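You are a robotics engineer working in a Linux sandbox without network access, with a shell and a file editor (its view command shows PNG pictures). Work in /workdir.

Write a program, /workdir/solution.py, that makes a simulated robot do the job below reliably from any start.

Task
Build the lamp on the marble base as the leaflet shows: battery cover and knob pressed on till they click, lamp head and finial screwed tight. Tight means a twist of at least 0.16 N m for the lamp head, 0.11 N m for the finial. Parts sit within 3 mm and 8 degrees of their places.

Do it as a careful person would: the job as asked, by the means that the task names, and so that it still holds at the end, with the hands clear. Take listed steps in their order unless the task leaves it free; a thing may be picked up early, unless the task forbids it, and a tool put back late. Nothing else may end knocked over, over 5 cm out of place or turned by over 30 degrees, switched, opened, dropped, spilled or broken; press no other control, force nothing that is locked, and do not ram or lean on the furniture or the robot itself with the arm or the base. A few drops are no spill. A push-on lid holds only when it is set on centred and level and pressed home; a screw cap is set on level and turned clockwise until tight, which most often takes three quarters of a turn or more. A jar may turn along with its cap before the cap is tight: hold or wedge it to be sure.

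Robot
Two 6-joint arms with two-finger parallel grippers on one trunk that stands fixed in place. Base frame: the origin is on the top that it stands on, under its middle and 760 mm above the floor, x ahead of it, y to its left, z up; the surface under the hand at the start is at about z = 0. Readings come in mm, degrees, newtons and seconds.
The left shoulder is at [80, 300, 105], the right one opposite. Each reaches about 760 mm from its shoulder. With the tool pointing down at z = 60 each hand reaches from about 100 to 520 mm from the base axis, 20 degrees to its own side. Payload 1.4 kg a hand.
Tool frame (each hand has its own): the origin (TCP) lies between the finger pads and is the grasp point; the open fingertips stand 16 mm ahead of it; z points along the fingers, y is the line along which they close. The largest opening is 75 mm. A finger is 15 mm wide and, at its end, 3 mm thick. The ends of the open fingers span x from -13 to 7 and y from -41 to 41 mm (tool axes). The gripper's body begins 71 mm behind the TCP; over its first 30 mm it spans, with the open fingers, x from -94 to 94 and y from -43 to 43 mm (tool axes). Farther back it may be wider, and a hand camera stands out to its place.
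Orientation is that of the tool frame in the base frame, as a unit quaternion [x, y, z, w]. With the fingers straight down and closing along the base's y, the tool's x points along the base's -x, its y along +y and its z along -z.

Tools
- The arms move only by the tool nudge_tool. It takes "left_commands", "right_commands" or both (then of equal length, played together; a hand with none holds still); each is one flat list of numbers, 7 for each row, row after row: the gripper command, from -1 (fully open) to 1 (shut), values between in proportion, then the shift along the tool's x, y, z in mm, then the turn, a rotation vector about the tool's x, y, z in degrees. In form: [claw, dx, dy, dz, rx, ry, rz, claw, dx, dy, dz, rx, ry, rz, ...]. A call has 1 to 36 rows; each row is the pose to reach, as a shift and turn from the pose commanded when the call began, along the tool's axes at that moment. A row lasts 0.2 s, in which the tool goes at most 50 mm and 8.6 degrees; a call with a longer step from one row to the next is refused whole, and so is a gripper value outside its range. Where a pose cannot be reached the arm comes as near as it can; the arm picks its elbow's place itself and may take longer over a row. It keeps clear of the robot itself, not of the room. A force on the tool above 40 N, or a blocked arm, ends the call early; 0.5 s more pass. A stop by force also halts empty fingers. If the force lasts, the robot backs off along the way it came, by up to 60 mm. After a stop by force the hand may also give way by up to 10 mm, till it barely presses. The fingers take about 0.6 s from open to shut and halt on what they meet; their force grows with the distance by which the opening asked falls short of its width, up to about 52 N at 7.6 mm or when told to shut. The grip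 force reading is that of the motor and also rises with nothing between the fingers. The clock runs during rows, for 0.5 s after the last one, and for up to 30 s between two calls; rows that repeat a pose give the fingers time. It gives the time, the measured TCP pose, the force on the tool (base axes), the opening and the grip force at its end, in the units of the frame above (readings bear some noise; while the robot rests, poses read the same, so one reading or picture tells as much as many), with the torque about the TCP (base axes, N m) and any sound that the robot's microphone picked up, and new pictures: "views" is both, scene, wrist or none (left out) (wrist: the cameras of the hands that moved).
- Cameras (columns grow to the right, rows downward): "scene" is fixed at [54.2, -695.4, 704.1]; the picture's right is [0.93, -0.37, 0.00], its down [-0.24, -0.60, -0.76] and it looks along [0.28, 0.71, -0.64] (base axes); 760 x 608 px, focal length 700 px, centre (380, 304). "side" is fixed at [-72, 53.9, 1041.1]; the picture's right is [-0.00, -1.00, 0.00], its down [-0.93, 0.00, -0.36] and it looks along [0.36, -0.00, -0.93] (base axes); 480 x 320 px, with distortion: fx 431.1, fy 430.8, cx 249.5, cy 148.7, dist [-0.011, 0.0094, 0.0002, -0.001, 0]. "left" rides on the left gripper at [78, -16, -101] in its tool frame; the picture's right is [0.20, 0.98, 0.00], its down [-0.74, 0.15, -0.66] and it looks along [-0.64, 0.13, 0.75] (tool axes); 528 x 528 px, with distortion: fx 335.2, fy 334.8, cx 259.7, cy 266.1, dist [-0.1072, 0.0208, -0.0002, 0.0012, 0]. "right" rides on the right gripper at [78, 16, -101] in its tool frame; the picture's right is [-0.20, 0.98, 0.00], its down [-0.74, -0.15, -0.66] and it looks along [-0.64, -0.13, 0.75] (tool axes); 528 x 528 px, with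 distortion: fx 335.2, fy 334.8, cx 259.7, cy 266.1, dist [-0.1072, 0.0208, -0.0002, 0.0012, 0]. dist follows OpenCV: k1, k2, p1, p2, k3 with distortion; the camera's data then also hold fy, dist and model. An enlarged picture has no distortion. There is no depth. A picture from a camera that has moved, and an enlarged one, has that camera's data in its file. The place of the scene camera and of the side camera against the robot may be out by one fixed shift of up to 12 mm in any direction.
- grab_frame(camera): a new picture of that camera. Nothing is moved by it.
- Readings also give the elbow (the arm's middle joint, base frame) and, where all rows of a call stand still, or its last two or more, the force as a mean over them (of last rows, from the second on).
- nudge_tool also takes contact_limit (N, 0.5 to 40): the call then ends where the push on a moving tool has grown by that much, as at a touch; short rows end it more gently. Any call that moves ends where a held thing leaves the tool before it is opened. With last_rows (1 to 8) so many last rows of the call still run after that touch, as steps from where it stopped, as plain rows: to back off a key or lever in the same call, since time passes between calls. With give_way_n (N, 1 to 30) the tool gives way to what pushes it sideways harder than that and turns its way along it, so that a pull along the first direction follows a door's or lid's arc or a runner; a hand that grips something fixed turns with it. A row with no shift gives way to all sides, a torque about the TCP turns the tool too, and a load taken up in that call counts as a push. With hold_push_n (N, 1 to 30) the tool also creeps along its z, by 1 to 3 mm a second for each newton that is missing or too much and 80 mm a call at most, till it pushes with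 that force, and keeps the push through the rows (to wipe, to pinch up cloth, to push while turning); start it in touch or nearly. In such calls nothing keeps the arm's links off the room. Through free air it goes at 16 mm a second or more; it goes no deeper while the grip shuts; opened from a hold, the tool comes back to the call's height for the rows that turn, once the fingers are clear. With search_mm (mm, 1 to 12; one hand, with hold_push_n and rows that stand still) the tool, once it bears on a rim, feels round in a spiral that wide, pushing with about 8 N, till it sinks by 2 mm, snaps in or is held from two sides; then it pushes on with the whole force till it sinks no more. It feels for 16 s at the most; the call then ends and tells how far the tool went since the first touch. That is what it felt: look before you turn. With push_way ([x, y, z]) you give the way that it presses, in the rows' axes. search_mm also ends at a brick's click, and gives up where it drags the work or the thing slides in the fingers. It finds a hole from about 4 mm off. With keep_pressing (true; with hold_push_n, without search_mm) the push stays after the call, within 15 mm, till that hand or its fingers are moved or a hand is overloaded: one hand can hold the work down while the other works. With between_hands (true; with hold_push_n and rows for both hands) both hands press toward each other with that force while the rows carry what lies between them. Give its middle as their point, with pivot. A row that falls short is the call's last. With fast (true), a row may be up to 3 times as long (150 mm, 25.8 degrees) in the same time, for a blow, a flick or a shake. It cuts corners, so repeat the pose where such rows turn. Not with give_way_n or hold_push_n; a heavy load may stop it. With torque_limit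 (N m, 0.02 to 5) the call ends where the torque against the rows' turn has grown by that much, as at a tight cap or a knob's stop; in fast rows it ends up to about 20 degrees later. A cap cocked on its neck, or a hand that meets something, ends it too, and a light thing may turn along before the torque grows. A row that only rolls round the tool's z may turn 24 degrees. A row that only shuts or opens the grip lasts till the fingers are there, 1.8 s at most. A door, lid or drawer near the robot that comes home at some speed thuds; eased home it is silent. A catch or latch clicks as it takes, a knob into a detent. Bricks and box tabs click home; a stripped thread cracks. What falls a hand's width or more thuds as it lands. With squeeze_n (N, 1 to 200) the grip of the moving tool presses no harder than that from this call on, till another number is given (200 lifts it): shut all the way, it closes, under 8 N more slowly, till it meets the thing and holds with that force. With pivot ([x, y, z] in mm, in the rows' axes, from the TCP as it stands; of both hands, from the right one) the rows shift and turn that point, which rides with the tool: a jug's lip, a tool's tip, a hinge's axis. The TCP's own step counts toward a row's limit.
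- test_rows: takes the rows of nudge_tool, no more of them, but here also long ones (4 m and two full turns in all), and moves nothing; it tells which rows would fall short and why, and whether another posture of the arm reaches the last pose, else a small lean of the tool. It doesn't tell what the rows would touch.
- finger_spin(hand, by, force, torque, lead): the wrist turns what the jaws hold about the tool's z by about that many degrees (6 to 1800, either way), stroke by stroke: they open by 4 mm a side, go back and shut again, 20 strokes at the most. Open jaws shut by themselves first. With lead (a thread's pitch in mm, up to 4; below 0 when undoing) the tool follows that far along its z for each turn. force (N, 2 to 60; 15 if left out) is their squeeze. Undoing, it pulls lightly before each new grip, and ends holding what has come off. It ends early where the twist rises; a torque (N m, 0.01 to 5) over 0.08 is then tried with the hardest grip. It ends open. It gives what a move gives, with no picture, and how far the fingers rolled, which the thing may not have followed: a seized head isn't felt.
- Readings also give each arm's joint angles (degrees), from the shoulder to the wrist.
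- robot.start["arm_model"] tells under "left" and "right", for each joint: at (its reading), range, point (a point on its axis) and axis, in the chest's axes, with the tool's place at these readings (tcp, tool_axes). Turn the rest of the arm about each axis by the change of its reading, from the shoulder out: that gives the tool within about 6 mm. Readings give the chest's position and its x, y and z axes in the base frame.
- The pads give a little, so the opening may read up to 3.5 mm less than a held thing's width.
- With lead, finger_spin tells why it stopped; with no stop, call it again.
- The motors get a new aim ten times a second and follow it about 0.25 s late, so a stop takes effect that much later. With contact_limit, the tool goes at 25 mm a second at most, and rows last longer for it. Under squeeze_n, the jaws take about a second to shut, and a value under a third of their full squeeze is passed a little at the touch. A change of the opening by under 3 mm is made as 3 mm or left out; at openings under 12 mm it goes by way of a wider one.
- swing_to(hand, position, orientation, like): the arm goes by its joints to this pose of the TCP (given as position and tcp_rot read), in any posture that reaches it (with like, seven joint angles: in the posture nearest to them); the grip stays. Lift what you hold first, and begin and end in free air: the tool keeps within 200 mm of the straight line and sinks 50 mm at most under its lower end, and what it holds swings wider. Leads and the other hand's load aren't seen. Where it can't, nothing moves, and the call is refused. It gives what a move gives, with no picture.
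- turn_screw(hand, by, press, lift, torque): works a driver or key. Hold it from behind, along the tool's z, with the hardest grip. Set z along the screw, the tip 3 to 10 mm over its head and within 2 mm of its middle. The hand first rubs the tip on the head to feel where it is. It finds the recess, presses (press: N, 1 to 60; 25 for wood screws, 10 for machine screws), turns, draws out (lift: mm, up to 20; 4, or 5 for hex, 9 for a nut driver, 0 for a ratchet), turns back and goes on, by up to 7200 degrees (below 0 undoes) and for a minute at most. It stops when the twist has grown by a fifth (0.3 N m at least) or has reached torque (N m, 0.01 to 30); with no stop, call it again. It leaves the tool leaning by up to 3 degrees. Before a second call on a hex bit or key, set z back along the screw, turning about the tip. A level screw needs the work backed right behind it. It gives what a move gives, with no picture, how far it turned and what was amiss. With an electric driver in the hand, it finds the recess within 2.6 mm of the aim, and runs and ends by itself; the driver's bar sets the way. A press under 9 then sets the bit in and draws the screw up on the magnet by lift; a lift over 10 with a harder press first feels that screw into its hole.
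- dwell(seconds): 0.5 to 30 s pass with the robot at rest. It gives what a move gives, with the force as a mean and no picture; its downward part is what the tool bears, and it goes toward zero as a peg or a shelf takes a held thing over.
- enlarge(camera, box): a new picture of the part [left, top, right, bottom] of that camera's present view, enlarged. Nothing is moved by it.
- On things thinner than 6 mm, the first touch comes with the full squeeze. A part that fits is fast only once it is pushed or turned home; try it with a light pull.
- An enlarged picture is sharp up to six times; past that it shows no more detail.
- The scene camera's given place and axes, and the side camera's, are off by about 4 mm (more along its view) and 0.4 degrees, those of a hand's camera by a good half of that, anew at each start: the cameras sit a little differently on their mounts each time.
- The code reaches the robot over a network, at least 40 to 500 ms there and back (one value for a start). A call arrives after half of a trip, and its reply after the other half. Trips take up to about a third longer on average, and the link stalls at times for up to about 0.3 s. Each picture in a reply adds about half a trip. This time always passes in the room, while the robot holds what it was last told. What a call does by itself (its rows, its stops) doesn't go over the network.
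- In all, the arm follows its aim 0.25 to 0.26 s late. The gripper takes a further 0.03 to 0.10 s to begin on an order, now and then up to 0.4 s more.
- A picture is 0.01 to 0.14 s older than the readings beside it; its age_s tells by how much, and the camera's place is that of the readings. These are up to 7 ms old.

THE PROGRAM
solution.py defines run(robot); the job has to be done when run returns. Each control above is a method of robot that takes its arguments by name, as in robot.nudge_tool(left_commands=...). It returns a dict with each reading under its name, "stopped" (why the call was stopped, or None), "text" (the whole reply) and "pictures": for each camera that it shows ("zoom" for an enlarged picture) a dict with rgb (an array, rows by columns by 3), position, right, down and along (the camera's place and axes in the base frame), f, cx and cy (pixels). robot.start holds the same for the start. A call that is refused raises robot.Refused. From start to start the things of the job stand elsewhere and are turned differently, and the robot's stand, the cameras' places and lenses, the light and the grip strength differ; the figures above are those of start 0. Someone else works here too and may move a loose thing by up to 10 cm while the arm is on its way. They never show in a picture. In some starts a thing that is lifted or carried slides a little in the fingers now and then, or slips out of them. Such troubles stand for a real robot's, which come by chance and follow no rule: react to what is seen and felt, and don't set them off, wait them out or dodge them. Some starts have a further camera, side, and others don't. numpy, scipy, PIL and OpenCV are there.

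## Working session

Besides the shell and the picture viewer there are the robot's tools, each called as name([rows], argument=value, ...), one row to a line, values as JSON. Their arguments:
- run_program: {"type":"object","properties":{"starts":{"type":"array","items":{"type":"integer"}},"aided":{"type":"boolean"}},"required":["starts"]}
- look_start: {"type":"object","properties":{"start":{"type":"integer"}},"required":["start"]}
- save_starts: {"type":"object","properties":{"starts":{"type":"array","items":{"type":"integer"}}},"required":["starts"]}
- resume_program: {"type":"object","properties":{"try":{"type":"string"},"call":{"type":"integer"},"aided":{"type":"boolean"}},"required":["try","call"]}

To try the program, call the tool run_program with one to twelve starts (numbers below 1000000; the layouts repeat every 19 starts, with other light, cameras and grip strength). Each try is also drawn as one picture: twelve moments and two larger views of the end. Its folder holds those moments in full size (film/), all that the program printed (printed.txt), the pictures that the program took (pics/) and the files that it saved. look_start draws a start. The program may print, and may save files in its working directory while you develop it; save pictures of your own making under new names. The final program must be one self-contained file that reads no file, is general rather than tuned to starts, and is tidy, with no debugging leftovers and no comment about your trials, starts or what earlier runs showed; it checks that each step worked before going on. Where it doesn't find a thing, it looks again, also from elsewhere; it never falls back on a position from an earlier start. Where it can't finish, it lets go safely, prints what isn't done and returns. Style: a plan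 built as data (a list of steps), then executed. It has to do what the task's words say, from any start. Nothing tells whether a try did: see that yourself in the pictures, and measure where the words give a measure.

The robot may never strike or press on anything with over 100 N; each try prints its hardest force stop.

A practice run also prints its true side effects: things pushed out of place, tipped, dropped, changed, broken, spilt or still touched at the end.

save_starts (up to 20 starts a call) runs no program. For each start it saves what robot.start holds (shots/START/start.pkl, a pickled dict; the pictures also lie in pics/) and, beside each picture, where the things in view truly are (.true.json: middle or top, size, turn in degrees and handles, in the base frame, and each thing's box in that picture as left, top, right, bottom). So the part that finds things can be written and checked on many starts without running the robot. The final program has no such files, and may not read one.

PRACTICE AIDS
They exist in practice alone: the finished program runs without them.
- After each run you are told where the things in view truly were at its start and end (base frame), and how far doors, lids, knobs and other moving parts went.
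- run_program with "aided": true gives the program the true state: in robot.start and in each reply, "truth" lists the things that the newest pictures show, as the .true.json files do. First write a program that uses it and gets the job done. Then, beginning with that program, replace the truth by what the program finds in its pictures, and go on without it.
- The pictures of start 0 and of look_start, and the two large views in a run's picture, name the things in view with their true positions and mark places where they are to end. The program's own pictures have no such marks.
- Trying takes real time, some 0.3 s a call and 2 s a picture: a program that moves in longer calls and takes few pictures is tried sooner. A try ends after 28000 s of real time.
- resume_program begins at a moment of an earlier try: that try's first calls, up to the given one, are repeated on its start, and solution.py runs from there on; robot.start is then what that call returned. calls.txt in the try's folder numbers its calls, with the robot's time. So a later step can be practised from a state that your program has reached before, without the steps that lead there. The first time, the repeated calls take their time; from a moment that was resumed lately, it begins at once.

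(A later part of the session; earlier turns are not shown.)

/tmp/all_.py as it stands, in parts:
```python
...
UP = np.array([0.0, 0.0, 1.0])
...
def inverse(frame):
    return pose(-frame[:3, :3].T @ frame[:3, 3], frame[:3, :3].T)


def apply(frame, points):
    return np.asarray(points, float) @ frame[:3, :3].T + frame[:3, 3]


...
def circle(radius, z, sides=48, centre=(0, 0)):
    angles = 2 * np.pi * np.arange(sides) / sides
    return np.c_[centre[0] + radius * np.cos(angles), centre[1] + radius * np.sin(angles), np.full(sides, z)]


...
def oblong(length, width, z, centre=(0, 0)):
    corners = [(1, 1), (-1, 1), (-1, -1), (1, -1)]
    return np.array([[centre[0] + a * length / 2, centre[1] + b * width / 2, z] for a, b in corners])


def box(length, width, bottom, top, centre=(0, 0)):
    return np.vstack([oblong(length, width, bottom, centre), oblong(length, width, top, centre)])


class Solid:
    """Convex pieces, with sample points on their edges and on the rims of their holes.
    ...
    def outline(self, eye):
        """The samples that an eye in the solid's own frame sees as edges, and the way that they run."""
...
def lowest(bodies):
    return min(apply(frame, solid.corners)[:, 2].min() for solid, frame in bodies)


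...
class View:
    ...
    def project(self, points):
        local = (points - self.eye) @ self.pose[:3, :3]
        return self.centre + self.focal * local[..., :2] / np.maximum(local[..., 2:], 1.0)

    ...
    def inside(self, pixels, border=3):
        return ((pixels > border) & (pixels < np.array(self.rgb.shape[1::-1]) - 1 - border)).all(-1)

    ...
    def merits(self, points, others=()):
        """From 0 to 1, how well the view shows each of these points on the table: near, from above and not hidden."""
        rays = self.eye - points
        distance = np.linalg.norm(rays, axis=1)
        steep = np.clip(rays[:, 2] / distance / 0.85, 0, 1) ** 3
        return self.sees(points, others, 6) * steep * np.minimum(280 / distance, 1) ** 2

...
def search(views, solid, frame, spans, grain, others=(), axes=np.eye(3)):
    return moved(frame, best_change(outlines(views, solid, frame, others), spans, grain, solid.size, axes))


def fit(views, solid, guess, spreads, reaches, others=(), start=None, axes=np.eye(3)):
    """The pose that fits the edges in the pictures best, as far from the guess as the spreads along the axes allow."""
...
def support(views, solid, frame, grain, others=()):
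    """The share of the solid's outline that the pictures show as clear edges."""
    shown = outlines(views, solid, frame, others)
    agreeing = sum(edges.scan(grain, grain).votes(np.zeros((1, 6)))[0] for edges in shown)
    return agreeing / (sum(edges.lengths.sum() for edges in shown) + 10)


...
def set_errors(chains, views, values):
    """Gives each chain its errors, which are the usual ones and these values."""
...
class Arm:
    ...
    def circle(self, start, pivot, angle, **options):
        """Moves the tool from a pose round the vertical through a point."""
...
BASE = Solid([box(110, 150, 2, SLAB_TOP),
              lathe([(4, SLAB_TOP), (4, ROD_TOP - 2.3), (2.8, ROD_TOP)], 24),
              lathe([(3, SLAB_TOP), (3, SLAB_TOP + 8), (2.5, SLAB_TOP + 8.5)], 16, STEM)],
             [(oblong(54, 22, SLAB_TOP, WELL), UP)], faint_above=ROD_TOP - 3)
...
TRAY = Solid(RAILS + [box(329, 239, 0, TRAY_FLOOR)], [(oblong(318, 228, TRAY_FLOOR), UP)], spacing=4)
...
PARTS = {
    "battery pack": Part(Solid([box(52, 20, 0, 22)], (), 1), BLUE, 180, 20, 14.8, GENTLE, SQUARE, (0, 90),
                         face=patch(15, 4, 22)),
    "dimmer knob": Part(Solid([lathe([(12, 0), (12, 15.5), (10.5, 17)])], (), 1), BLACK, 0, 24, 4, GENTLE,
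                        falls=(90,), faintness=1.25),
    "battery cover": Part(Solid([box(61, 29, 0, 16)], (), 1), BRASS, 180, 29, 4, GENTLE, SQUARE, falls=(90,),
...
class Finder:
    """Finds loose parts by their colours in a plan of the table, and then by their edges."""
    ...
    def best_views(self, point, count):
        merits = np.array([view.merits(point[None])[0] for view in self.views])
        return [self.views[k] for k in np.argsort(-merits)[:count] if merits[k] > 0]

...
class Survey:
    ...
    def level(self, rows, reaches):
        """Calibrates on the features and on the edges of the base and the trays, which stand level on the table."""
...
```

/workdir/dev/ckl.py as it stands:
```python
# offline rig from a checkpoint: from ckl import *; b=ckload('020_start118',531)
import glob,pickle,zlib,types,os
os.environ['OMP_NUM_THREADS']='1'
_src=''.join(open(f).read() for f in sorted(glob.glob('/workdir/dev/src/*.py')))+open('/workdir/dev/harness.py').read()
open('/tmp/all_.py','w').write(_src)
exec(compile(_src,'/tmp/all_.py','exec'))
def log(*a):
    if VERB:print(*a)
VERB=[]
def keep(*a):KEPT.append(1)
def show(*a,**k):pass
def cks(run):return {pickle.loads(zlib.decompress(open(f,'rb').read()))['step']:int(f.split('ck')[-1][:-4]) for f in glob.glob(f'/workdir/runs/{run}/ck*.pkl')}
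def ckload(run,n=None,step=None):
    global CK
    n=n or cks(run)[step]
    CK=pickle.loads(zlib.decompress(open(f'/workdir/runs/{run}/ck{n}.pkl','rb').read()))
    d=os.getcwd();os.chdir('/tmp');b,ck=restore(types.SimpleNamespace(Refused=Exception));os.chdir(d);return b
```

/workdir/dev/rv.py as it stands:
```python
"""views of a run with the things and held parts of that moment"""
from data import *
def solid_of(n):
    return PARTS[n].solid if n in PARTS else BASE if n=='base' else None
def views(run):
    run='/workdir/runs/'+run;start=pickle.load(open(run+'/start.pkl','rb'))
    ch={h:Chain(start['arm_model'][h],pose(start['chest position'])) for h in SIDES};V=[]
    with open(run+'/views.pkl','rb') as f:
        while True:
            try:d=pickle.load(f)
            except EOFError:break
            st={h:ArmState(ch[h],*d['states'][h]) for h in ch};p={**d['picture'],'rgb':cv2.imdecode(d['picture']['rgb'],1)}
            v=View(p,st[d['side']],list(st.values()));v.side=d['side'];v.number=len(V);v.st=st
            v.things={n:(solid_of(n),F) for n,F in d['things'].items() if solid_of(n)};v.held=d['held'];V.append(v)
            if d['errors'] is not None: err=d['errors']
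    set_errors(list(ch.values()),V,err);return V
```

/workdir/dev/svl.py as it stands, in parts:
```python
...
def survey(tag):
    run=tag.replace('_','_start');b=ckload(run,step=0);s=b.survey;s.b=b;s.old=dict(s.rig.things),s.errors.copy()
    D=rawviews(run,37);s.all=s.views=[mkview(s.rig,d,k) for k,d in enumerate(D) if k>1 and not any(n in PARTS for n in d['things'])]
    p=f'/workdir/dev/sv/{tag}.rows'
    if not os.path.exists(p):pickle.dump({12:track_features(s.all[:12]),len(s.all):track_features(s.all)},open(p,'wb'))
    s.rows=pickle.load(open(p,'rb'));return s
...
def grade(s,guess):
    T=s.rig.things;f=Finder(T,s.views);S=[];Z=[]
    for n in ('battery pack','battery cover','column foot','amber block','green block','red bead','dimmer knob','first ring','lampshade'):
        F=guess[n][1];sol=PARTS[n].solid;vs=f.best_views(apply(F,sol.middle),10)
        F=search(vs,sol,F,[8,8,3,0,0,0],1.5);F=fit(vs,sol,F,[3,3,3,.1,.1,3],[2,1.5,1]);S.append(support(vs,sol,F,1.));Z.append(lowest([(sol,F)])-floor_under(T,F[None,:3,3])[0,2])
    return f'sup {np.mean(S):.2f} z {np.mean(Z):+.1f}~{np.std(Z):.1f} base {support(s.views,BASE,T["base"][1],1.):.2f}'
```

```bash
cd /workdir/dev; cat src/80_lamp.py; cat svl.py; cat t67.py
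```

```text
# ---------------------------------------------------------------- building the lamp

STATIONS = [(-140, 0), (-165, 30), (-165, -30), (-110, 50), (-110, -50), (-200, 0)]
APPROACH, GAP = 18.0, 5.0
EASY = -25.0
ATTEMPTS, ENTRIES = 6, 4
PITCH, FIRST_TURN, PROOF_TURN, MOST_STROKES = 1.25, 35.0, 30.0, 70
# Twists in N m: the noise of a reading, what tells a seated part from a running one, and what would turn the base.
TWIST_NOISE, SEATED_TWIST, MOST_TWIST = 0.04, 0.08, 0.45


@dataclass
class Step:
    """A part, its seat in the frame of the base, and how it gets there."""
    name: str
    seat: tuple
    guide: str          # the thing that it goes onto or into
    gates: tuple        # the heights of its foot at which it has to be lined up with the guide
    finish: str = "rest"
    mouth: float = 0.0  # the height, over its foot, of the hole that the guide enters
    tight: float = 0.0  # the twist, in N m, that a screwed part must bear
    squeeze: float = 0.0    # the grip, in N, under which the fingers slip on it at a twist safely over that

    def is_entered(self, height):
        """Whether the part, with its foot at this height, is on its guide; a thread lets it hardly sink at first."""
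        return height < self.gates[-1] - {"rest": 2.2, "screw": -1.3}.get(self.finish, 1.2)


class Builder:
    def __init__(self, rig, survey):
        self.rig, self.survey, self.things, self.hands = rig, survey, rig.things, Hands(rig)
        self.built, self.eyes = ["base"], []

    def seat(self, step, yaw=0.0, height=None):
        return self.things["base"][1] @ standing([*step.seat[:2], step.seat[2] if height is None else height], yaw)

    def best_way(self, step, frame, known):
        """The worth of the best way to take a part from a pose straight to its seat, the hold, and its turn there."""
        def worth(hold, yaw):
            gate = self.seat(step, yaw, step.gates[-1])
            key = hold.arm.side, *(gate @ hold.grip)[:3].round(2).ravel()
            if key not in known:
                heights = step.gates[0] - step.gates[-1] + APPROACH, -8
                known[key] = self.hands.worth(step.name, hold, gate, heights, EASE)
            return known[key]

        def whole(hold, yaw):
            twist = 0.5 * worth(hold, yaw - 45) if step.finish == "screw" else 0
            return hold.worth + worth(hold, yaw) + twist, hold, yaw

        yaws = np.arange(0, 360, PARTS[step.name].period or 15)
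        ways = itertools.starmap(whole, itertools.product(self.hands.holds(step.name, frame), yaws))
        return max(ways, key=lambda way: way[0], default=(-np.inf, None, 0))

    def best_relay(self, step, known):
        """The worth of the best way by a free place on the table, the hold, and the poses to let go and to rest in."""
        part, frame = PARTS[step.name], self.things[step.name][1]
        holds, lying = self.hands.holds(step.name, frame), lean_of(frame) > 40
        lean = np.degrees(np.arctan2(frame[2, 1], frame[2, 2]))
        rests = (90, -90) if abs(lean) > 135 else (0,)
        manners = [(rest, rest + np.copysign(short, rest or lean)) for rest in rests for short in (12, 24, 33)] + [(lean, lean)]
        best = -np.inf, None, None, None
        for place in floor_under(self.things, apply(self.things["base"][1], np.c_[STATIONS, np.zeros(len(STATIONS))])):
            @functools.cache
            def onward(yaw, lean):
                there = part.resting(place, yaw, lean)
                handiness = len(self.hands.holds(step.name, there)) - 90 - abs(lean) / 3 if lean else -np.inf
                return max(self.best_way(step, there, known)[0], handiness)

            for (rest, release), yaw in itertools.product(manners if lying else [(0, 0)], range(0, 360, 30 if lying or part.period else 360)):
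                settled = part.resting(place, yaw, rest)
                if clearance([(part.solid, settled)], [thing for name, thing in self.things.items() if name != step.name]) < 12:
                    continue
                for hold in sorted(holds, key=lambda hold: -hold.worth)[:16 if lying else 4]:
                    for spin in range(0, 360, 360 if lying or part.period else 30):
                        let_go = part.resting(place, yaw + spin, release)
                        worth = hold.worth + self.hands.worth(step.name, hold, let_go) - ((release - rest) / 12) ** 2
                        if worth / 2 > best[0] and (worth := worth / 2 + onward(yaw, rest)) > best[0]:
                            best = worth, hold, let_go, settled
            if best[0] > EASY - 5:
                break
        return best

    def fetch(self, step):
        """Takes a part so that it can go to its seat, if need be after setting it down elsewhere first."""
        known = {}
        for relays in range(3):
            worth, hold, yaw = self.best_way(step, self.things[step.name][1], known)
            relay = self.best_relay(step, known) if worth < (-np.inf, EASY)[relays == 0] or worth == -np.inf else (-np.inf,)
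            log('  way', worth, hold and (hold.arm.side, round(180 - lean_of(hold.grip)), round(hold.worth, 1)), 'relay', relay[0])  # DEV
            if max(worth, relay[0]) == -np.inf:
                break
            hold = relay[1] if relay[0] > worth else hold
            self.hands.take(step.name, hold)
            if relay[0] <= worth:
                return hold, yaw
            self.hands.set_down(step.name, *relay[1:])
        raise Trouble(f"no grip takes the {step.name} to its seat")

    def lamp(self):
        return [self.things[name] for name in self.built]

    def watch(self, arm, step, goal):
        """Chooses two postures, this arm's own if it will do, from which the part and its guide show from two sides."""
        watcher, solid, lamp = arm.partner, PARTS[step.name].solid, self.lamp()
        guide, mouth = self.things[step.guide], apply(goal, step.mouth * UP)

        def shows(view):
            shown = (Outline(view, solid, goal, lamp),
                     Outline(view, *guide, lamp + [(solid, goal)],
                             lambda points: np.linalg.norm(apply(guide[1], points) - mouth, axis=1) < 45))
            return np.sqrt(np.prod([edges.lengths @ edges.normals[:, 0] ** 2 for edges in shown]))

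        def merit(view):
            across = abs(np.cross(unit((mouth - first.eye) * [1, 1, 0]), unit((mouth - view.eye) * [1, 1, 0]))[2])
            return across * shows(view) * (0.02 + view.inside(view.project(mouth), 70))

        first, self.eyes = self.rig.foresee(arm, arm.q), [(arm, None)]
        for _ in range(2 if step.mouth else 1):
            self.eyes.append((watcher, self.rig.vantage(watcher, mouth, merit, *((90, (-125, 125)) if step.mouth else ()))))
            first = self.rig.foresee(*self.eyes[-1])
            log('    watch', self.eyes[-1][1], first.eye - mouth, 'shows', shows(first))  # DEV

    def sight(self, step, frame, spreads, span, axes=np.eye(3)):
        """A part's pose against the lamp, near where it is thought to be, and how well the pictures show it and the lamp."""
        solid, views = PARTS[step.name].solid, []
        low, high = min(0, step.gates[-1] - frame[2, 3]) + step.mouth - 42, solid.height + 5
        self.eyes.reverse()
        for arm, q in self.eyes:
            if q is not None:
                self.rig.go(arm, q)
            views.append(self.rig.look_closely(arm, apply(frame, (low + high) / 2 * UP), max(135, high - low, 2.2 * solid.radius)))
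        seen = relate(views, solid, frame, spreads, self.lamp(), apply(frame, step.mouth * UP), span, axes)
        sure = [PARTS[step.name].shown([view], seen, 0.4, self.lamp()) for view in views]
        log('    sight', (seen - frame)[:3, 3], turn_of(seen @ inverse(frame)), 'support', np.round(sure, 2), 'off', (inverse(self.seat(step, 0, 0)) @ seen)[:3, 3], 'lean', round(lean_of(seen), 1), [v.number for v in views]); [show(view, [(solid, seen), *self.lamp()]) for view in views]  # DEV
        log('    lamp seen', round(max(support(views, *thing, 0.5, self.lamp() + [(solid, seen)]) for thing in self.lamp()), 2))  # DEV
        return seen, max(sure), max(support(views, *thing, 0.5, self.lamp() + [(solid, seen)]) for thing in self.lamp())

    def measure(self, arm, step):
        """Measures the held part against the lamp."""
        solid, held = arm.load
        seen, sure, lamp_seen = self.sight(step, arm.tool() @ held, [2, 2, 2, 1, 3, 1], 8, arm.tool()[:3, :3])
        if lamp_seen < BARELY_SEEN and self.survey.has_base_moved():
            raise Moved("base")
        if sure < BARELY_SEEN:
            raise Trouble(f"the {step.name} is not in the fingers as it should be")
        arm.load = solid, inverse(arm.tool()) @ seen
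        return seen

    def aim(self, step, yaw, height):
        """The part's pose at a height on the axis of its guide."""
        goal, guide = self.seat(step, yaw, height), self.things[step.guide][1]
        if step.guide != "base":
            goal[:2, 3] = (guide[:3, 3] + (height - guide[2, 3]) * guide[:3, 2])[:2]
        return goal

    def bring(self, arm, step, goal, sideways=0.45, height=1.6, tries=8):
        """Settles the held part on a pose."""
        held, heading = arm.load[1], 0.8 if PARTS[step.name].period == 180 else 3.0
        return arm.settle(goal @ inverse(held), apply(held, step.mouth * UP), (sideways, height, 1.3, heading), tries)

    def present(self, arm, step, yaw):
        """Carries the held part to a little over its guide, with the other hand watching."""
        self.rig.reach(arm, self.aim(step, yaw, step.gates[0] + APPROACH) @ inverse(arm.load[1]))
        if step.mouth:
            arm.glide(self.aim(step, yaw, step.gates[-1] + APPROACH) @ inverse(arm.load[1]), 15)
        self.watch(arm, step, self.aim(step, yaw, step.gates[-1] + GAP))
        self.measure(arm, step)
        arm.glide(self.aim(step, yaw, step.gates[-1] + GAP) @ inverse(arm.load[1]), 15)

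    def enter(self, arm, step, yaw):
        """Lines the held part up with its guide and eases it a little way on; tells whether it has gone on straight."""
        gate, over = (self.aim(step, yaw, step.gates[-1] + gap) for gap in (0, GAP))
        arm.sounds = arm.partner.sounds = ""
        for _ in range(3):
            self.bring(arm, step, over)
            if np.linalg.norm(apply(inverse(over) @ self.measure(arm, step), step.mouth * UP)[:2]) < 1.0:
                break
        self.bring(arm, step, over)
        for depth in (-2, 0.5, 3, 5.5):
            self.bring(arm, step, shifted(gate, -depth * UP), 0.7, 1.5, 4 if depth < 1 else 2)
        seen = self.measure(arm, step)
        return self.is_on(step, seen) and (lean_of(seen) < 3.8 or "snap" in arm.sounds)

    def lower(self, arm, step, yaw):
        """Lowers the part till it is seated or the palm comes near the rod, and gives how far it stays short of that."""
        goal = self.aim(step, yaw, step.seat[2]) @ inverse(arm.load[1])
        while clearance([(PALM, goal), (CAMERA, goal)], self.things.values()) < 4 and goal[2, 3] < arm.tool()[2, 3]:
            goal = shifted(goal, 2 * UP)
        arm.glide(goal, 12, free=False)
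        log('    lowered', (inverse(self.seat(step)) @ arm.tool() @ arm.load[1])[:3, 3], 'wanted', (inverse(self.seat(step)) @ goal @ arm.load[1])[:3, 3])  # DEV
        return (arm.tool() - goal)[2, 3]

    def press(self, arm, step, yaw):
        """Pushes the held part down, harder and harder, till it clicks or, if it has no catch, till it is seated."""
        arm.set_opening(0, squeeze_n=45)
        for force in (14, 24, 34, 42):
            q = arm.chain.solve(self.aim(step, yaw, step.seat[2]) @ inverse(arm.load[1]), arm.q)
            if q is None:
                break
            arm.send([q + arm.pushing(q, -share * force * UP) for share in (0.3, 0.6, 0.85, 1, 1, 1, 0.6, 0.2, 0)])
            log('    press', force, arm.sounds)  # DEV
            if step.finish == "click" and "snap" in arm.sounds + arm.partner.sounds:
                return
            if step.finish == "push" and self.height(step, self.measure(arm, step)) < 0.6 + force / 25:
                return
        raise Trouble(f"the {step.name} does not go home")

    def height(self, step, frame):
        """How far a part is over its seat."""
        return (frame - self.seat(step))[2, 3]

    def best_sweep(self, step):
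        """The hold with which a hand can circle farthest round a part on the lamp, at its start, and how far."""
        part, frame, sweeps = PARTS[step.name], self.things[step.name][1], []
        for arm, tilt in itertools.product(self.rig.arms.values(), part.tilts):
            facing, run = heading_of(apply(inverse(frame), arm.chain.points[0])) + 180, 0
            for heading in facing + np.arange(-70, 71, 5):
                hold = Hold(arm, part.grip(heading, tilt), part.width)
                run = run + 5 if self.hands.worth(step.name, hold, frame, (2, -8)) > -12 else 0
                sweeps.append((run - 15, hold))
        sweep, hold = max(sweeps, key=lambda each: each[0])
        if sweep < 25:
            raise Trouble(f"no hand has room to turn the {step.name}")
        hold.grip = standing((0, 0, 0), -5) @ hold.grip
        return hold, sweep

    def is_fast(self, arm):
        """Tries with a light pull whether the held part is fixed."""
        before = arm.tool()
        arm.glide(shifted(before, 4.5 * UP), 10, free=False)
        log('    PULL', (arm.tool() - before)[:3, 3])  # DEV
        return (arm.tool() - before)[2, 3] < 2.8

    def twist(self, arm, pivot, angle, limit):
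        """Circles clockwise round a pivot, and gives the twist read at the end, or infinity if it passed the limit."""
        try:
            arm.circle(arm.tool(), pivot, -angle, push=0.7, free=False, torque_limit=limit)
        except Stopped as stop:
            if "torque" not in str(stop):
                raise
            return np.inf
        return arm.reply[f"{arm.side}_torque"][2]

    def idle_twist(self, arm, pivot, angle):
        """The twist that friction in the joints shows after a stroke with open fingers."""
        readings = [self.twist(arm, pivot, angle, 5)]
        readings += [self.rig.robot.dwell(seconds=0.5)[f"{arm.side}_torque"][2] for _ in range(4)]
        return np.mean(readings)

    def screw(self, step):
        """Turns a part that is started on its thread, stroke by stroke, till it has twice borne more than it must.

        Long strokes end at the first resistance; short ones, in which the fingers may slip, then tighten the part."""
        hold, sweep = self.best_sweep(step)
        arm, tool, pivot = hold.arm, self.things[step.name][1] @ hold.grip, self.things[step.name][1][:3, 3]
        last, hold.grip = (standing((0, 0, 0), -angle) @ hold.grip for angle in (sweep, sweep / 2))
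        self.hands.straddle(step.name, hold, tool, turned(tool, -sweep * UP, pivot))
        frame = self.things[step.name][1]
        pivot, floor = frame[:3, 3], frame[2, 3] - max(self.height(step, frame), 0)
        idle = self.idle_twist(arm, pivot, sweep / 2)
        squeeze, resists, proofs = step.squeeze, False, 0
        log('    screw', arm.side, sweep, pivot - self.seat(step)[:3, 3], 'idle', round(idle, 3))  # DEV
        for _ in range(MOST_STROKES):
            angle = min(sweep, PROOF_TURN) if resists else sweep
            tool = standing(pivot, heading_of(frame[:3, 0]) + angle) @ last
            back = turn_of(tool @ inverse(arm.tool()))[2]
            arm.circle(turned(tool, -back * UP, pivot), pivot, back)
            arm.settle(tool, PAD, (1.5, 1.5, 1.5, 4), 3)
            self.hands.close(step.name, hold, squeeze)
            before = arm.tool()
            felt = self.twist(arm, pivot, angle, MOST_TWIST if resists else step.tight + SEATED_TWIST) - idle
            change = arm.tool() @ inverse(before)
            log('    STROKE', _, angle, round(squeeze), 'felt', round(felt, 2), 'turned', turn_of(change), 'drift', apply(change, pivot) - pivot, 'F', arm.reply[arm.side + '_wrist_force'], arm.reply[arm.side + '_grip_force'], arm.opening, arm.sounds)  # DEV
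            arm.set_opening(hold.width + PLAY)
            if turn_of(change)[2] < -40:
                drift = (apply(change, pivot) - pivot)[:2]
                pivot[:2] += np.clip(0.5 * np.linalg.solve(np.eye(2) - change[:2, :2], drift), -1, 1)
            pivot[2] = max(floor, pivot[2] + PITCH * turn_of(change)[2] / 360)
            if resists and felt > step.tight + TWIST_NOISE:
                proofs += 1
            elif resists and felt > SEATED_TWIST:
                squeeze = min(1.12 * squeeze, 48)
            resists = felt > SEATED_TWIST
            if proofs == 2:
                self.hands.back_off(arm)
                return
        raise Trouble(f"the {step.name} does not get tight")

    def is_near(self, step, frame):
        return np.linalg.norm((frame - self.seat(step))[:2, 3]) < 15

    def is_on(self, step, frame):
        """Whether a part at this pose is on its guide."""
        x, y, z = apply(inverse(self.seat(step, 0, 0)), frame[:3, 3])
        return np.hypot(x, y) < 8 and step.is_entered(z)

    def find_on_lamp(self, step, frame):
        """Looks for a part on its guide, first from where the hands are and then from better places."""
        part, seat = PARTS[step.name], self.seat(step, heading_of((inverse(self.seat(step)) @ frame)[:3, 0]))
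        for anew, guess in ((False, seat), (True, seat), (True, frame)):
            if anew:
                for arm in self.rig.arms.values():
                    self.rig.go(arm, self.rig.vantage(arm, apply(guess, part.solid.middle), lambda view: Outline(
                        view, part.solid, guess, self.lamp()).lengths.sum(), stay=False))
            self.eyes = [(arm, None) for arm in self.rig.arms.values()]
            with contextlib.suppress(Trouble):
                seen, sure, _ = self.sight(step, guess, [1, 1, 3, 1.5, 1.5, 5 * (part.period > 0)], 9)
                if sure > WELL_SEEN and self.is_on(step, seen):
                    self.things[step.name] = part.solid, seen
                    return True
        return False

    def check(self, step):
        """Makes sure that a part is on its seat."""
        if not self.find_on_lamp(step, self.things[step.name][1]):
            raise Trouble(f"the {step.name} is not on the lamp")
        miss = inverse(self.seat(step)) @ self.things[step.name][1]
        log('    CHECK', step.name, miss[:3, 3], round(lean_of(miss), 1))  # DEV
        if np.linalg.norm(miss[:3, 3]) > 2.8 or lean_of(miss) > 6:
            raise Trouble(f"the {step.name} is {np.linalg.norm(miss[:3, 3]):.1f} mm off its seat")

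    def attempt(self, step):
        """Brings a part from where it is, which may be part of the way onto its guide, to its seat."""
        if step.name not in self.things:
            raise Trouble(f"the {step.name} is not in sight")
        frame = self.things[step.name][1]
        if not self.is_on(step, frame):
            hold, yaw = self.fetch(step)
            self.present(hold.arm, step, yaw)
            for _ in range(ENTRIES):
                if self.enter(hold.arm, step, yaw) and self.seat_held(hold, step, yaw):
                    break
                log('    AGAIN')  # DEV
                hold.arm.glide(self.aim(step, yaw, step.gates[-1] + GAP + 2) @ inverse(hold.arm.load[1]), 12, free=False)
            else:
                raise Trouble(f"the {step.name} does not go on")
        elif step.finish != "screw":
            hold = max(self.hands.holds(step.name, frame), key=lambda hold: hold.worth, default=None)
            if hold is None:
                raise Trouble(f"no grip reaches the {step.name} on the lamp")
            self.hands.grasp(step.name, hold)
            self.watch(hold.arm, step, frame)
            if not self.seat_held(hold, step, heading_of((inverse(self.seat(step)) @ frame)[:3, 0])):
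                raise Trouble(f"the {step.name} is stuck")
        if step.finish == "screw":
            self.screw(step)
        self.check(step)

    def seat_held(self, hold, step, yaw):
        """Seats a held part that is on its guide, or starts it on its thread, and lets go; tells whether it could."""
        arm = hold.arm
        if step.finish == "screw":
            frame = arm.tool() @ arm.load[1]
            self.rig.go(arm.partner, arm.partner.rest)
            arm.circle(arm.tool(), frame[:3, 3], -FIRST_TURN, push=1.5, free=False)
            if not self.is_fast(arm):
                return False
            frame = self.aim(step, yaw, step.gates[-1] - 0.5)
        else:
            short = self.lower(arm, step, yaw)
            if step.finish != "rest":
                self.press(arm, step, yaw)
            elif short > 6:
                return False
            frame = arm.tool() @ arm.load[1]
        self.hands.let_go(step.name, hold, frame)
        return True

    def free_hands(self, step):
        """Leaves a held part on its guide or puts it back, and draws both hands clear of things."""
        if hold := self.hands.hold:
            hold.arm.set_opening(0)
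            frame = hold.arm.tool() @ hold.arm.load[1]
            if hold.arm.opening < 3 or self.is_on(step, frame) and (step.finish != "screw" or self.is_fast(hold.arm)):
                self.hands.let_go(step.name, hold, frame)
            else:
                if self.is_near(step, frame):
                    hold.arm.glide(shifted(hold.arm.tool(), max(step.gates[0] + APPROACH - frame[2, 3], 5) * UP), 15)
                self.hands.set_down(step.name, hold, hold.origin, hold.origin)
        for arm in self.rig.arms.values():
            if self.rig.gap(arm, arm.q) < 8:
                arm.set_opening(max(arm.asked_opening, arm.opening + EASE * (arm.asked_opening == 0)))
                self.hands.back_off(arm)

    def recover(self, step, trouble):
        """Frees the hands and finds again what has moved, and the part, on the lamp or on the table."""
        self.free_hands(step)
        if isinstance(trouble, Moved):
            if trouble.names != ["base"]:
                self.survey.seek(trouble.names)
                return
            move = self.survey.seek_base()
            self.things.update({name: (solid, move @ frame) for name, (solid, frame) in zip(self.built, self.lamp())})
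        frame = self.things[step.name][1] if step.name in self.things else self.survey.last_seen.get(step.name)
        if frame is None or not (self.is_near(step, frame) and self.find_on_lamp(step, frame)):
            self.survey.seek([step.name])

    def do(self, step):
        setback = None
        for _ in range(ATTEMPTS):
            try:
                if setback:
                    self.recover(step, setback)
                self.attempt(step)
                self.built.append(step.name)
                return
            except Trouble as trouble:
                print(f"{step.name}: {trouble}")
                setback = trouble
                log('TROUBLE', trouble, traceback.format_exc().splitlines()[-5:-1:2])  # DEV
        with contextlib.suppress(Trouble):
            self.free_hands(step)
        raise Trouble(f"the {step.name} could not be fitted")


STUD_TOP = 244.0
PLAN = [
    Step("battery pack", (*WELL, 20), "base", (SLAB_TOP,), "push"),
    Step("dimmer knob", (*STEM, 32), "base", (40.5,), "click"),
    Step("battery cover", (*WELL, 32), "base", (42,), "click"),
    Step("column foot", (0, 0, 32), "base", (ROD_TOP,)),
    Step("clear block", (0, 0, 44), "base", (ROD_TOP,)),
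    Step("first ring", (0, 0, 70), "base", (ROD_TOP,)),
    Step("amber block", (0, 0, 80), "base", (ROD_TOP,)),
    Step("second ring", (0, 0, 104), "base", (ROD_TOP,)),
    Step("green block", (0, 0, 114), "base", (ROD_TOP,)),
    Step("third ring", (0, 0, 134), "base", (ROD_TOP,)),
    Step("red bead", (0, 0, 144), "base", (ROD_TOP,)),
    Step("lamp head", (0, 0, 162), "base", (ROD_TOP,), "screw", tight=0.16, squeeze=20),
    Step("diffuser tube", (0, 0, 178), "lamp head", (STUD_TOP, 183)),
    Step("lampshade", (0, 0, 150.5), "lamp head", (STUD_TOP, 171.5), mouth=73),
    Step("finial", (0, 0, 237.3), "lamp head", (STUD_TOP,), "screw", tight=0.11, squeeze=26),
]


def run(robot):
    robot = Spy(robot, robot.start, 0); pickle.dump(robot.start, open('start.pkl', 'wb'))  # DEV
    rig = Rig(robot)
    builder = Builder(rig, Survey(rig))
    try:
        builder.survey.run()
        for step in PLAN:
            builder.layout = -1; snapshot(builder, PLAN.index(step)); log('STEP', step.name)  # DEV
            builder.do(step)
        print("The lamp is built.")
    except Trouble as trouble:
        log(traceback.format_exc())  # DEV
        print(f"Giving up: {trouble}. Not fitted: {', '.join(step.name for step in PLAN if step.name not in builder.built)}.")
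    try:
        rig.rest()
    except Trouble as trouble:
        print(f"The hands stay where they are: {trouble}.")
"""replay of surveys: s=survey('026_163') gives a Survey with views, cached feature rows and the run's own result"""
from ckl import *
import sys
ALL=[d.split('/')[-1].replace('_start','_') for d in sorted(glob.glob('/workdir/runs/02[036]_*')+glob.glob('/workdir/runs/0[3-9]?_start1??')+glob.glob('/workdir/runs/02[89]_start1??')) if glob.glob(d+'/ck*.pkl')]
def rawviews(run,upto=10**9):
    D=[]
    with open(f'/workdir/runs/{run}/views.pkl','rb') as f:
        while len(D)<upto:
            try:D.append(pickle.load(f))
            except EOFError:break
    return D
def mkview(rig,d,k=0):
    st={h:ArmState(a.chain,*d['states'][h]) for h,a in rig.arms.items()}
    v=View({**d['picture'],'rgb':cv2.imdecode(d['picture']['rgb'],1)},st[d['side']],list(st.values()));v.number=k;v.side=d['side'];v.d=d;return v
def survey(tag):
    run=tag.replace('_','_start');b=ckload(run,step=0);s=b.survey;s.b=b;s.old=dict(s.rig.things),s.errors.copy()
    D=rawviews(run,37);s.all=s.views=[mkview(s.rig,d,k) for k,d in enumerate(D) if k>1 and not any(n in PARTS for n in d['things'])]
    p=f'/workdir/dev/sv/{tag}.rows'
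    if not os.path.exists(p):pickle.dump({12:track_features(s.all[:12]),len(s.all):track_features(s.all)},open(p,'wb'))
    s.rows=pickle.load(open(p,'rb'));return s
def recal(s):
    import ckl
    tf=ckl.track_features;ckl.track_features=lambda v:s.rows[len(v)]
    T=s.rig.things
    for n in list(T):
        if n in PARTS or 'tray' in n or 'base' in n:del T[n]
    s.errors=np.zeros_like(s.errors);s.views=s.all[:12]
    rows,pts=s.match_features();s.find_base(pts);s.level(rows,[4,2.5]);s.find_trays();s.fence()
    s.views=s.all;rows=s.match_features()[0];ckl.track_features=tf
    return rows
def grade(s,guess):
    T=s.rig.things;f=Finder(T,s.views);S=[];Z=[]
    for n in ('battery pack','battery cover','column foot','amber block','green block','red bead','dimmer knob','first ring','lampshade'):
        F=guess[n][1];sol=PARTS[n].solid;vs=f.best_views(apply(F,sol.middle),10)
        F=search(vs,sol,F,[8,8,3,0,0,0],1.5);F=fit(vs,sol,F,[3,3,3,.1,.1,3],[2,1.5,1]);S.append(support(vs,sol,F,1.));Z.append(lowest([(sol,F)])-floor_under(T,F[None,:3,3])[0,2])
    return f'sup {np.mean(S):.2f} z {np.mean(Z):+.1f}~{np.std(Z):.1f} base {support(s.views,BASE,T["base"][1],1.):.2f}'
from svl import *
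for tag in ALL[int(sys.argv[1])::2]:
    t=time.time();s=survey(tag);g=grade(s,s.old[0]);rows=recal(s)
    pickle.dump((rows,s.errors,{n:f for n,(_,f) in s.rig.things.items()},g),open(f'sv/{tag}.pre','wb'))
    print(tag,g,round(time.time()-t),flush=True)
```

```bash
cd /workdir/dev; cat /tmp/a0 /tmp/a1 | sort; ls sv | wc -l; cat ckl.py; cat ed.py; cat build.py; cat t66.py 2>/dev/null | head -40
```

```text
020_114 sup 0.68 z -1.1~0.6 base 0.63 63
020_115 sup 0.67 z -0.1~0.6 base 0.66 55
020_116 sup 0.59 z -0.0~1.2 base 0.63 63
020_117 sup 0.64 z -0.1~0.8 base 0.65 56
020_118 sup 0.64 z -0.7~0.6 base 0.62 56
020_122 sup 0.59 z +0.6~0.9 base 0.62 59
020_130 sup 0.66 z +0.4~0.5 base 0.67 56
023_138 sup 0.66 z -1.9~1.3 base 0.53 55
023_139 sup 0.60 z -2.4~1.1 base 0.49 64
023_140 sup 0.64 z -2.2~1.1 base 0.37 60
023_142 sup 0.66 z +0.0~0.4 base 0.66 60
023_143 sup 0.67 z -1.0~1.2 base 0.64 58
023_144 sup 0.64 z -1.2~1.7 base 0.57 66
023_145 sup 0.66 z -0.9~1.0 base 0.62 71
023_146 sup 0.63 z -0.2~0.6 base 0.64 58
023_147 sup 0.64 z -0.7~1.4 base 0.62 64
023_148 sup 0.57 z -2.8~1.4 base 0.49 65
023_150 sup 0.66 z +0.0~0.3 base 0.64 60
023_151 sup 0.62 z +0.2~0.4 base 0.64 66
026_152 sup 0.66 z -0.1~0.4 base 0.66 67
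026_153 sup 0.66 z -0.1~0.5 base 0.65 62
026_154 sup 0.63 z -2.4~1.4 base 0.47 60
44
# offline rig from a checkpoint: from ckl import *; b=ckload('020_start118',531)
import glob,pickle,zlib,types,os
os.environ['OMP_NUM_THREADS']='1'
_src=''.join(open(f).read() for f in sorted(glob.glob('/workdir/dev/src/*.py')))+open('/workdir/dev/harness.py').read()
open('/tmp/all_.py','w').write(_src)
exec(compile(_src,'/tmp/all_.py','exec'))
def log(*a):
    if VERB:print(*a)
VERB=[]
def keep(*a):KEPT.append(1)
def show(*a,**k):pass
def cks(run):return {pickle.loads(zlib.decompress(open(f,'rb').read()))['step']:int(f.split('ck')[-1][:-4]) for f in glob.glob(f'/workdir/runs/{run}/ck*.pkl')}
def ckload(run,n=None,step=None):
    global CK
    n=n or cks(run)[step]
    CK=pickle.loads(zlib.decompress(open(f'/workdir/runs/{run}/ck{n}.pkl','rb').read()))
    d=os.getcwd();os.chdir('/tmp');b,ck=restore(types.SimpleNamespace(Refused=Exception));os.chdir(d);return b
def sub(p,*pairs):
    import glob
    p=glob.glob('/workdir/dev/src/'+p+'*')[0] if p[0].isdigit() else p
    s=open(p).read()
    for a,b in zip(pairs[::2],pairs[1::2]):
        if isinstance(a,tuple):
            i=s.index(a[0]);j=s.index(a[1],i) if a[1] else len(s);s=s[:i]+b+s[j:]
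        else:
            assert s.count(a)==1,(p,a,s.count(a));s=s.replace(a,b)
    open(p,'w').write(s)
import glob,sys,re,base64,zlib,pickle
"""python3 dev/build.py [final | exp.py [checkpoint.pkl]]; without a checkpoint the 19 stored surveys are embedded"""
src=''.join(open(f).read() for f in sorted(glob.glob('/workdir/dev/src/*.py')))
arg=sys.argv[1] if len(sys.argv)>1 else ''
if arg=='final':
    src=''.join(l for l in src.splitlines(True) if not l.rstrip().endswith('# DEV'))
elif arg=='full':
    src+='\n\n'+open('/workdir/dev/harness.py').read()
elif arg:
    src+='\n\n'+open('/workdir/dev/harness.py').read()+open('/workdir/dev/'+arg).read()
    if len(sys.argv)>2:raw=open(sys.argv[2],'rb').read();c=pickle.loads(zlib.decompress(raw));print('calls',c['calls'],'step',c['step'])
    else:
        L=[];ld=lambda f:pickle.load(open(f,'rb'))
        for k in range(19):
            st=ld('/workdir/runs/'+('009' if k in(0,2,13) else '010' if k<10 else '011')+f'_start{k}/start.pkl');T=ld(f'/workdir/dev/cal/found{k}.pkl')
            T.setdefault('lampshade',dict(ld('/workdir/dev/cal/parts.pkl')[k])['lampshade'])
            L.append(dict(key=st['left_position']+st['right_position'],errors=ld(f'/workdir/dev/cal/{k}.pkl')[0],things=T,step=0,layout=k))
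        raw=zlib.compress(pickle.dumps(L))
    src+='\nCK = pickle.loads(zlib.decompress(base64.b64decode(%r)))\n'%base64.b64encode(raw).decode()
compile(src,'solution.py','exec');open('/workdir/solution.py','w').write(src);print(len(src.splitlines()),'lines')
from rv import *
import zlib,glob
run='026_start163';V=views(run)
ck=pickle.loads(zlib.decompress(open(sorted(glob.glob(f'/workdir/runs/{run}/ck*.pkl'))[0],'rb').read()))
T=ck['things'];items=[(TRAY,T['left tray'],(0,255,0)),(TRAY,T['right tray'],(0,255,0)),(BASE,T['base'],(0,0,255))]
ims=[]
for n in('left tray','right tray'):
    for c in oblong(330,240,8):
        p=apply(T[n],c);v=max(V[2:36],key=lambda v:v.merits(p[None])[0]*v.inside(v.project(p),40));ims.append(crop(v,p,70,items,300))
p=apply(T['base'],[0,0,165])
for k in (2,5,8,11):ims.append(crop(V[k],p,50,items,300))
cv2.imwrite('/tmp/m.png',np.vstack([np.hstack(ims[i:i+4]) for i in(0,4,8)]));print();print(ck['errors'].reshape(2,-1)[:,:21])
```

```bash
cd /workdir/dev; cat > t68.py <<'E'
from svl import *
import ckl
INW=np.array([[-1,0,0],[0,-1,0],[1,0,0],[0,1,0]],float)
FELT=Solid([box(1,1,0,1)],[(oblong(318,228,5),INW),(oblong(318,228,11),-INW)],spacing=4)
def pre(tag):
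    s=survey(tag);rows,err,T,g=pickle.load(open(f'sv/{tag}.pre','rb'));s.pre=rows,err,T,g;return s
def reset(s,tray):
    rows,err,T,g=s.pre;s.errors=err.copy();set_errors(s.chains,s.views,err)
    for n in list(s.rig.things):
        if n in PARTS:del s.rig.things[n]
    s.rig.things['base']=BASE,T['base']
    for n in('left tray','right tray'):s.rig.things[n]=tray,T[n]
    return rows
def fin(s):
    for n in('left tray','right tray'):s.rig.things[n]=TRAY,s.rig.things[n][1]
    return grade(s,s.old[0])+' felt %.2f %.2f'%tuple(support(s.views,FELT,s.rig.things[n][1],1.) for n in('left tray','right tray'))
if __name__=='__main__':
  for tag in sys.argv[1:]:
    s=pre(tag);print(tag,'old   ',s.pre[3],flush=True)
    for name,tray,re in(('felt',FELT,[3,2,1.5]),('felt8',FELT,[8,4,2,1.5])):
        t=time.time();rows=reset(s,tray);s.level(rows,re);t=time.time()-t;print(tag,name.ljust(6),fin(s),round(t),flush=True)
E
timeout 560 python3 t68.py 023_140 026_154 023_148 026_152
```

```text
023_140 old    sup 0.64 z -2.2~1.1 base 0.37
023_140 felt   sup 0.64 z -2.8~0.5 base 0.32 felt 0.34 0.60 13
023_140 felt8  sup 0.65 z -0.6~1.4 base 0.63 felt 0.59 0.76 22
026_154 old    sup 0.63 z -2.4~1.4 base 0.47
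026_154 felt   sup 0.61 z -1.3~2.0 base 0.62 felt 0.61 0.74 17
026_154 felt8  sup 0.61 z -0.9~2.3 base 0.61 felt 0.59 0.77 17
023_148 old    sup 0.57 z -2.8~1.4 base 0.49
023_148 felt   sup 0.64 z -1.9~1.1 base 0.53 felt 0.58 0.76 16
023_148 felt8  sup 0.64 z -1.1~0.8 base 0.62 felt 0.61 0.73 27
026_152 old    sup 0.66 z -0.1~0.4 base 0.66
026_152 felt   sup 0.67 z -0.5~0.4 base 0.65 felt 0.54 0.73 18
026_152 felt8  sup 0.67 z -1.0~0.9 base 0.63 felt 0.57 0.77 21
```

```bash
cd /workdir/dev; cat rv.py; cat > t69.py <<'E'
from t68 import *
s=pre(sys.argv[1]);rows=reset(s,FELT);s.level(rows,[8,4,2,1.5]);T=s.rig.things
def crop(v,p,w,items,n):
    c=v.project(p);h=w/2*v.focal[0]/np.linalg.norm(p-v.eye);k=n/2/h
    im=cv2.warpAffine(v.rgb[...,::-1],np.array([[k,0,n/2-k*c[0]],[0,k,n/2-k*c[1]]]),(n,n),flags=cv2.INTER_CUBIC)
    for so,F,col in items:
        P=apply(F,so.outline(apply(inverse(F),v.eye))[0])
        for u in (v.project(P)-c)*k+n/2:
            if abs(u).max()<2000:cv2.circle(im,tuple((u*16).astype(int)),20,col,-1,cv2.LINE_AA,4)
    return im
ims=[]
for n in('left tray','right tray'):
    for c in oblong(318,228,8):
        p=apply(T[n][1],c);vs=sorted(s.views,key=lambda v:-v.merits(p[None])[0]*v.inside(v.project(p),40))
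        ims+=[crop(v,p,70,[(FELT,T[n][1],(0,255,0))],300) for v in vs[:2]]
cv2.imwrite('/tmp/m.png',np.vstack([np.hstack(ims[i:i+4]) for i in(0,4,8,12)]))
f=Finder({**T,'left tray':(TRAY,T['left tray'][1]),'right tray':(TRAY,T['right tray'][1])},s.views)
for n in ('battery pack','battery cover','column foot','amber block','green block','red bead','dimmer knob','first ring','lampshade'):
    F=s.old[0][n][1];sol=PARTS[n].solid;vs=f.best_views(apply(F,sol.middle),10)
    F=search(vs,sol,F,[8,8,3,0,0,0],1.5);F=fit(vs,sol,F,[3,3,3,.1,.1,3],[2,1.5,1]);print(n,F[:3,3],round(lowest([(sol,F)]),1),round(support(vs,sol,F,1.),2))
E
python3 t69.py 026_154
```

```text
"""views of a run with the things and held parts of that moment"""
from data import *
def solid_of(n):
    return PARTS[n].solid if n in PARTS else BASE if n=='base' else None
def views(run):
    run='/workdir/runs/'+run;start=pickle.load(open(run+'/start.pkl','rb'))
    ch={h:Chain(start['arm_model'][h],pose(start['chest position'])) for h in SIDES};V=[]
    with open(run+'/views.pkl','rb') as f:
        while True:
            try:d=pickle.load(f)
            except EOFError:break
            st={h:ArmState(ch[h],*d['states'][h]) for h in ch};p={**d['picture'],'rgb':cv2.imdecode(d['picture']['rgb'],1)}
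            v=View(p,st[d['side']],list(st.values()));v.side=d['side'];v.number=len(V);v.st=st
            v.things={n:(solid_of(n),F) for n,F in d['things'].items() if solid_of(n)};v.held=d['held'];V.append(v)
            if d['errors'] is not None: err=d['errors']
    set_errors(list(ch.values()),V,err);return V
battery pack [174.73 432.85  11.33] 1.3 0.65
battery cover [308.1  247.52   4.95] 4.4 0.67
column foot [ 245.17 -158.98    3.37] 3.3 0.72
amber block [477.01 -99.16   2.6 ] 2.5 0.57
green block [ 251.92 -225.87    2.4 ] 2.3 0.49
red bead [ 305.55 -104.8     3.37] 3.3 0.67
dimmer knob [240.94 277.58   8.47] 8.4 0.4
first ring [ 397.85 -308.16   -4.38] -4.5 0.65
lampshade [430.25 308.56   5.97] 5.5 0.7
```

View /tmp/m.png

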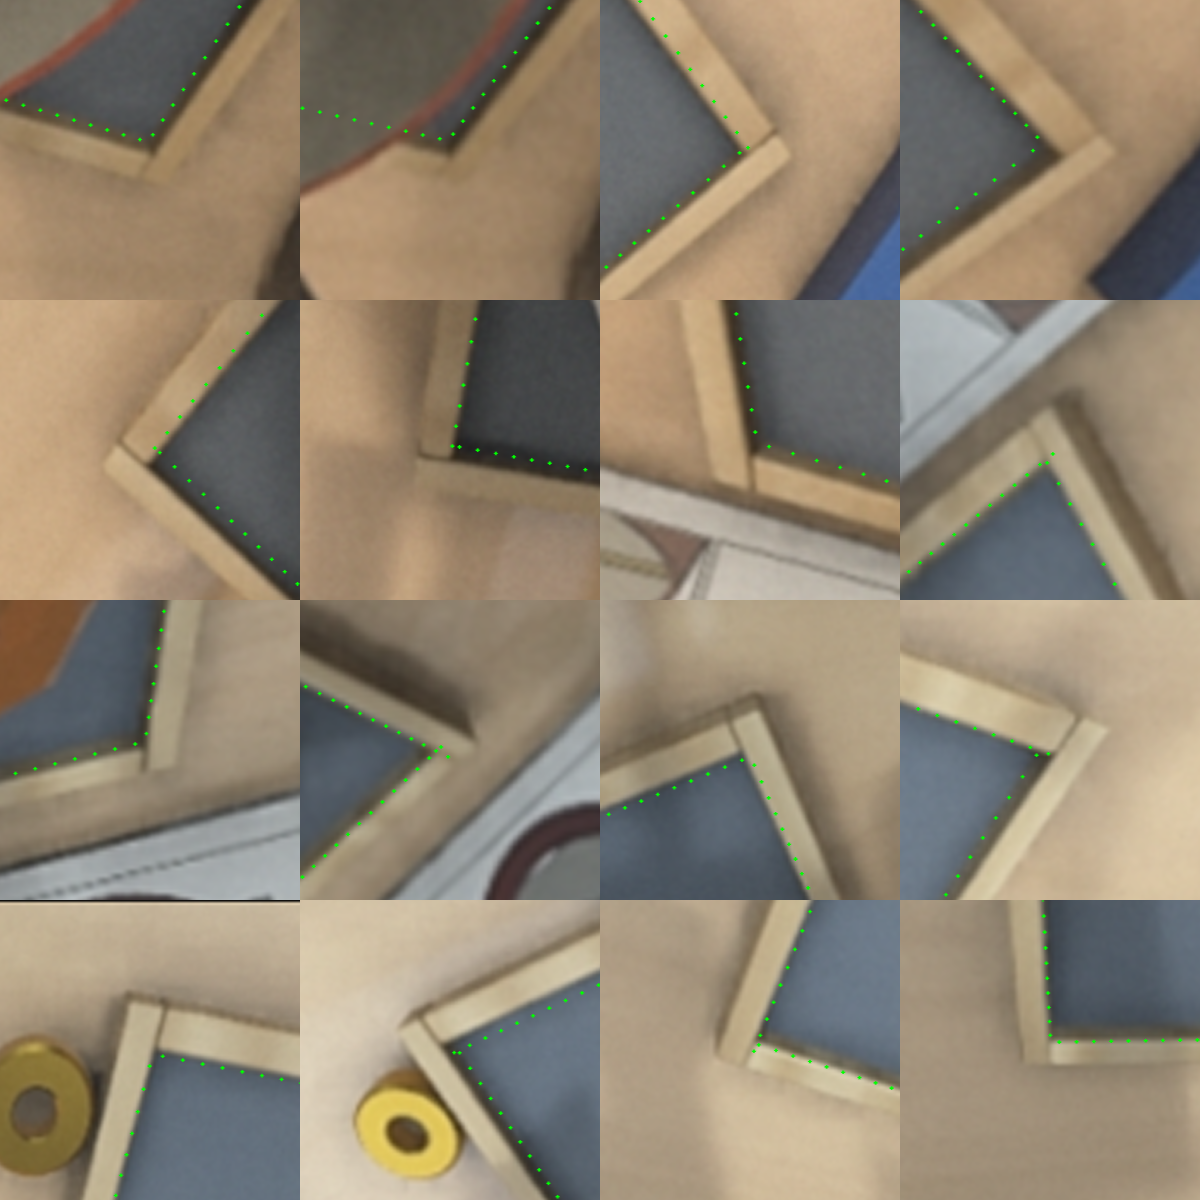

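```bash
cd /workdir/dev; cat > t70.py <<'E'
from t68 import *
import t68
TOP=Solid([box(1,1,0,1)],[(oblong(318,228,11),UP)],spacing=4)
TOP2=Solid([box(1,1,0,1)],[(oblong(318,228,11),UP),(oblong(330,240,11),UP)],spacing=4)
t68.FELT=TOP
if __name__=='__main__':
  for tag in sys.argv[1:]:
    s=pre(tag);print(tag,'old   ',s.pre[3],flush=True)
    for name,seq in(('top',[(TOP,[7,4,2,1.5])]),('top2',[(TOP,[7,4]),(TOP2,[2,1.5])]),('full',[(TOP,[7,4,2]),(TRAY,[1.5])])):
        t=time.time();rows=reset(s,TOP)
        for tray,re in seq:
            for n in('left tray','right tray'):s.rig.things[n]=tray,s.rig.things[n][1]
            s.level(rows,re)
        t=time.time()-t;print(tag,name.ljust(6),fin(s),round(t),flush=True)
E
timeout 570 python3 t70.py 023_140 026_154 023_148 026_152; cat /tmp/a0 /tmp/a1 | sort | tail -10
```

```text
023_140 old    sup 0.64 z -2.2~1.1 base 0.37
023_140 top    sup 0.68 z +0.4~0.9 base 0.65 felt 0.53 0.83 12
023_140 top2   sup 0.68 z +0.4~0.6 base 0.66 felt 0.50 0.82 13
023_140 full   sup 0.68 z +0.2~0.5 base 0.66 felt 0.51 0.83 13
026_154 old    sup 0.63 z -2.4~1.4 base 0.47
026_154 top    sup 0.63 z -0.0~0.7 base 0.63 felt 0.66 0.81 12
026_154 top2   sup 0.63 z +0.3~0.6 base 0.63 felt 0.66 0.81 12
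026_154 full   sup 0.63 z +0.0~0.7 base 0.63 felt 0.66 0.81 12
023_148 old    sup 0.57 z -2.8~1.4 base 0.49
023_148 top    sup 0.65 z -0.2~0.6 base 0.65 felt 0.64 0.82 12
023_148 top2   sup 0.65 z -0.1~0.6 base 0.64 felt 0.58 0.81 12
023_148 full   sup 0.66 z -0.3~0.6 base 0.65 felt 0.63 0.82 13
026_152 old    sup 0.66 z -0.1~0.4 base 0.66
026_152 top    sup 0.69 z +0.1~0.6 base 0.66 felt 0.64 0.85 12
026_152 top2   sup 0.69 z +0.2~0.6 base 0.66 felt 0.64 0.84 13
026_152 full   sup 0.69 z +0.1~0.5 base 0.66 felt 0.64 0.84 13
026_154 sup 0.63 z -2.4~1.4 base 0.47 60
026_155 sup 0.57 z -1.7~1.8 base 0.43 85
026_156 sup 0.58 z -0.9~1.2 base 0.61 87
026_157 sup 0.65 z -2.8~1.5 base 0.41 107
026_159 sup 0.61 z -2.0~1.1 base 0.46 95
026_160 sup 0.57 z +1.6~1.3 base 0.49 88
026_163 sup 0.64 z -5.1~0.6 base 0.30 86
026_164 sup 0.64 z -0.2~0.8 base 0.66 75
026_168 sup 0.66 z +0.1~0.3 base 0.67 73
026_169 sup 0.66 z +0.0~0.3 base 0.64 62
```

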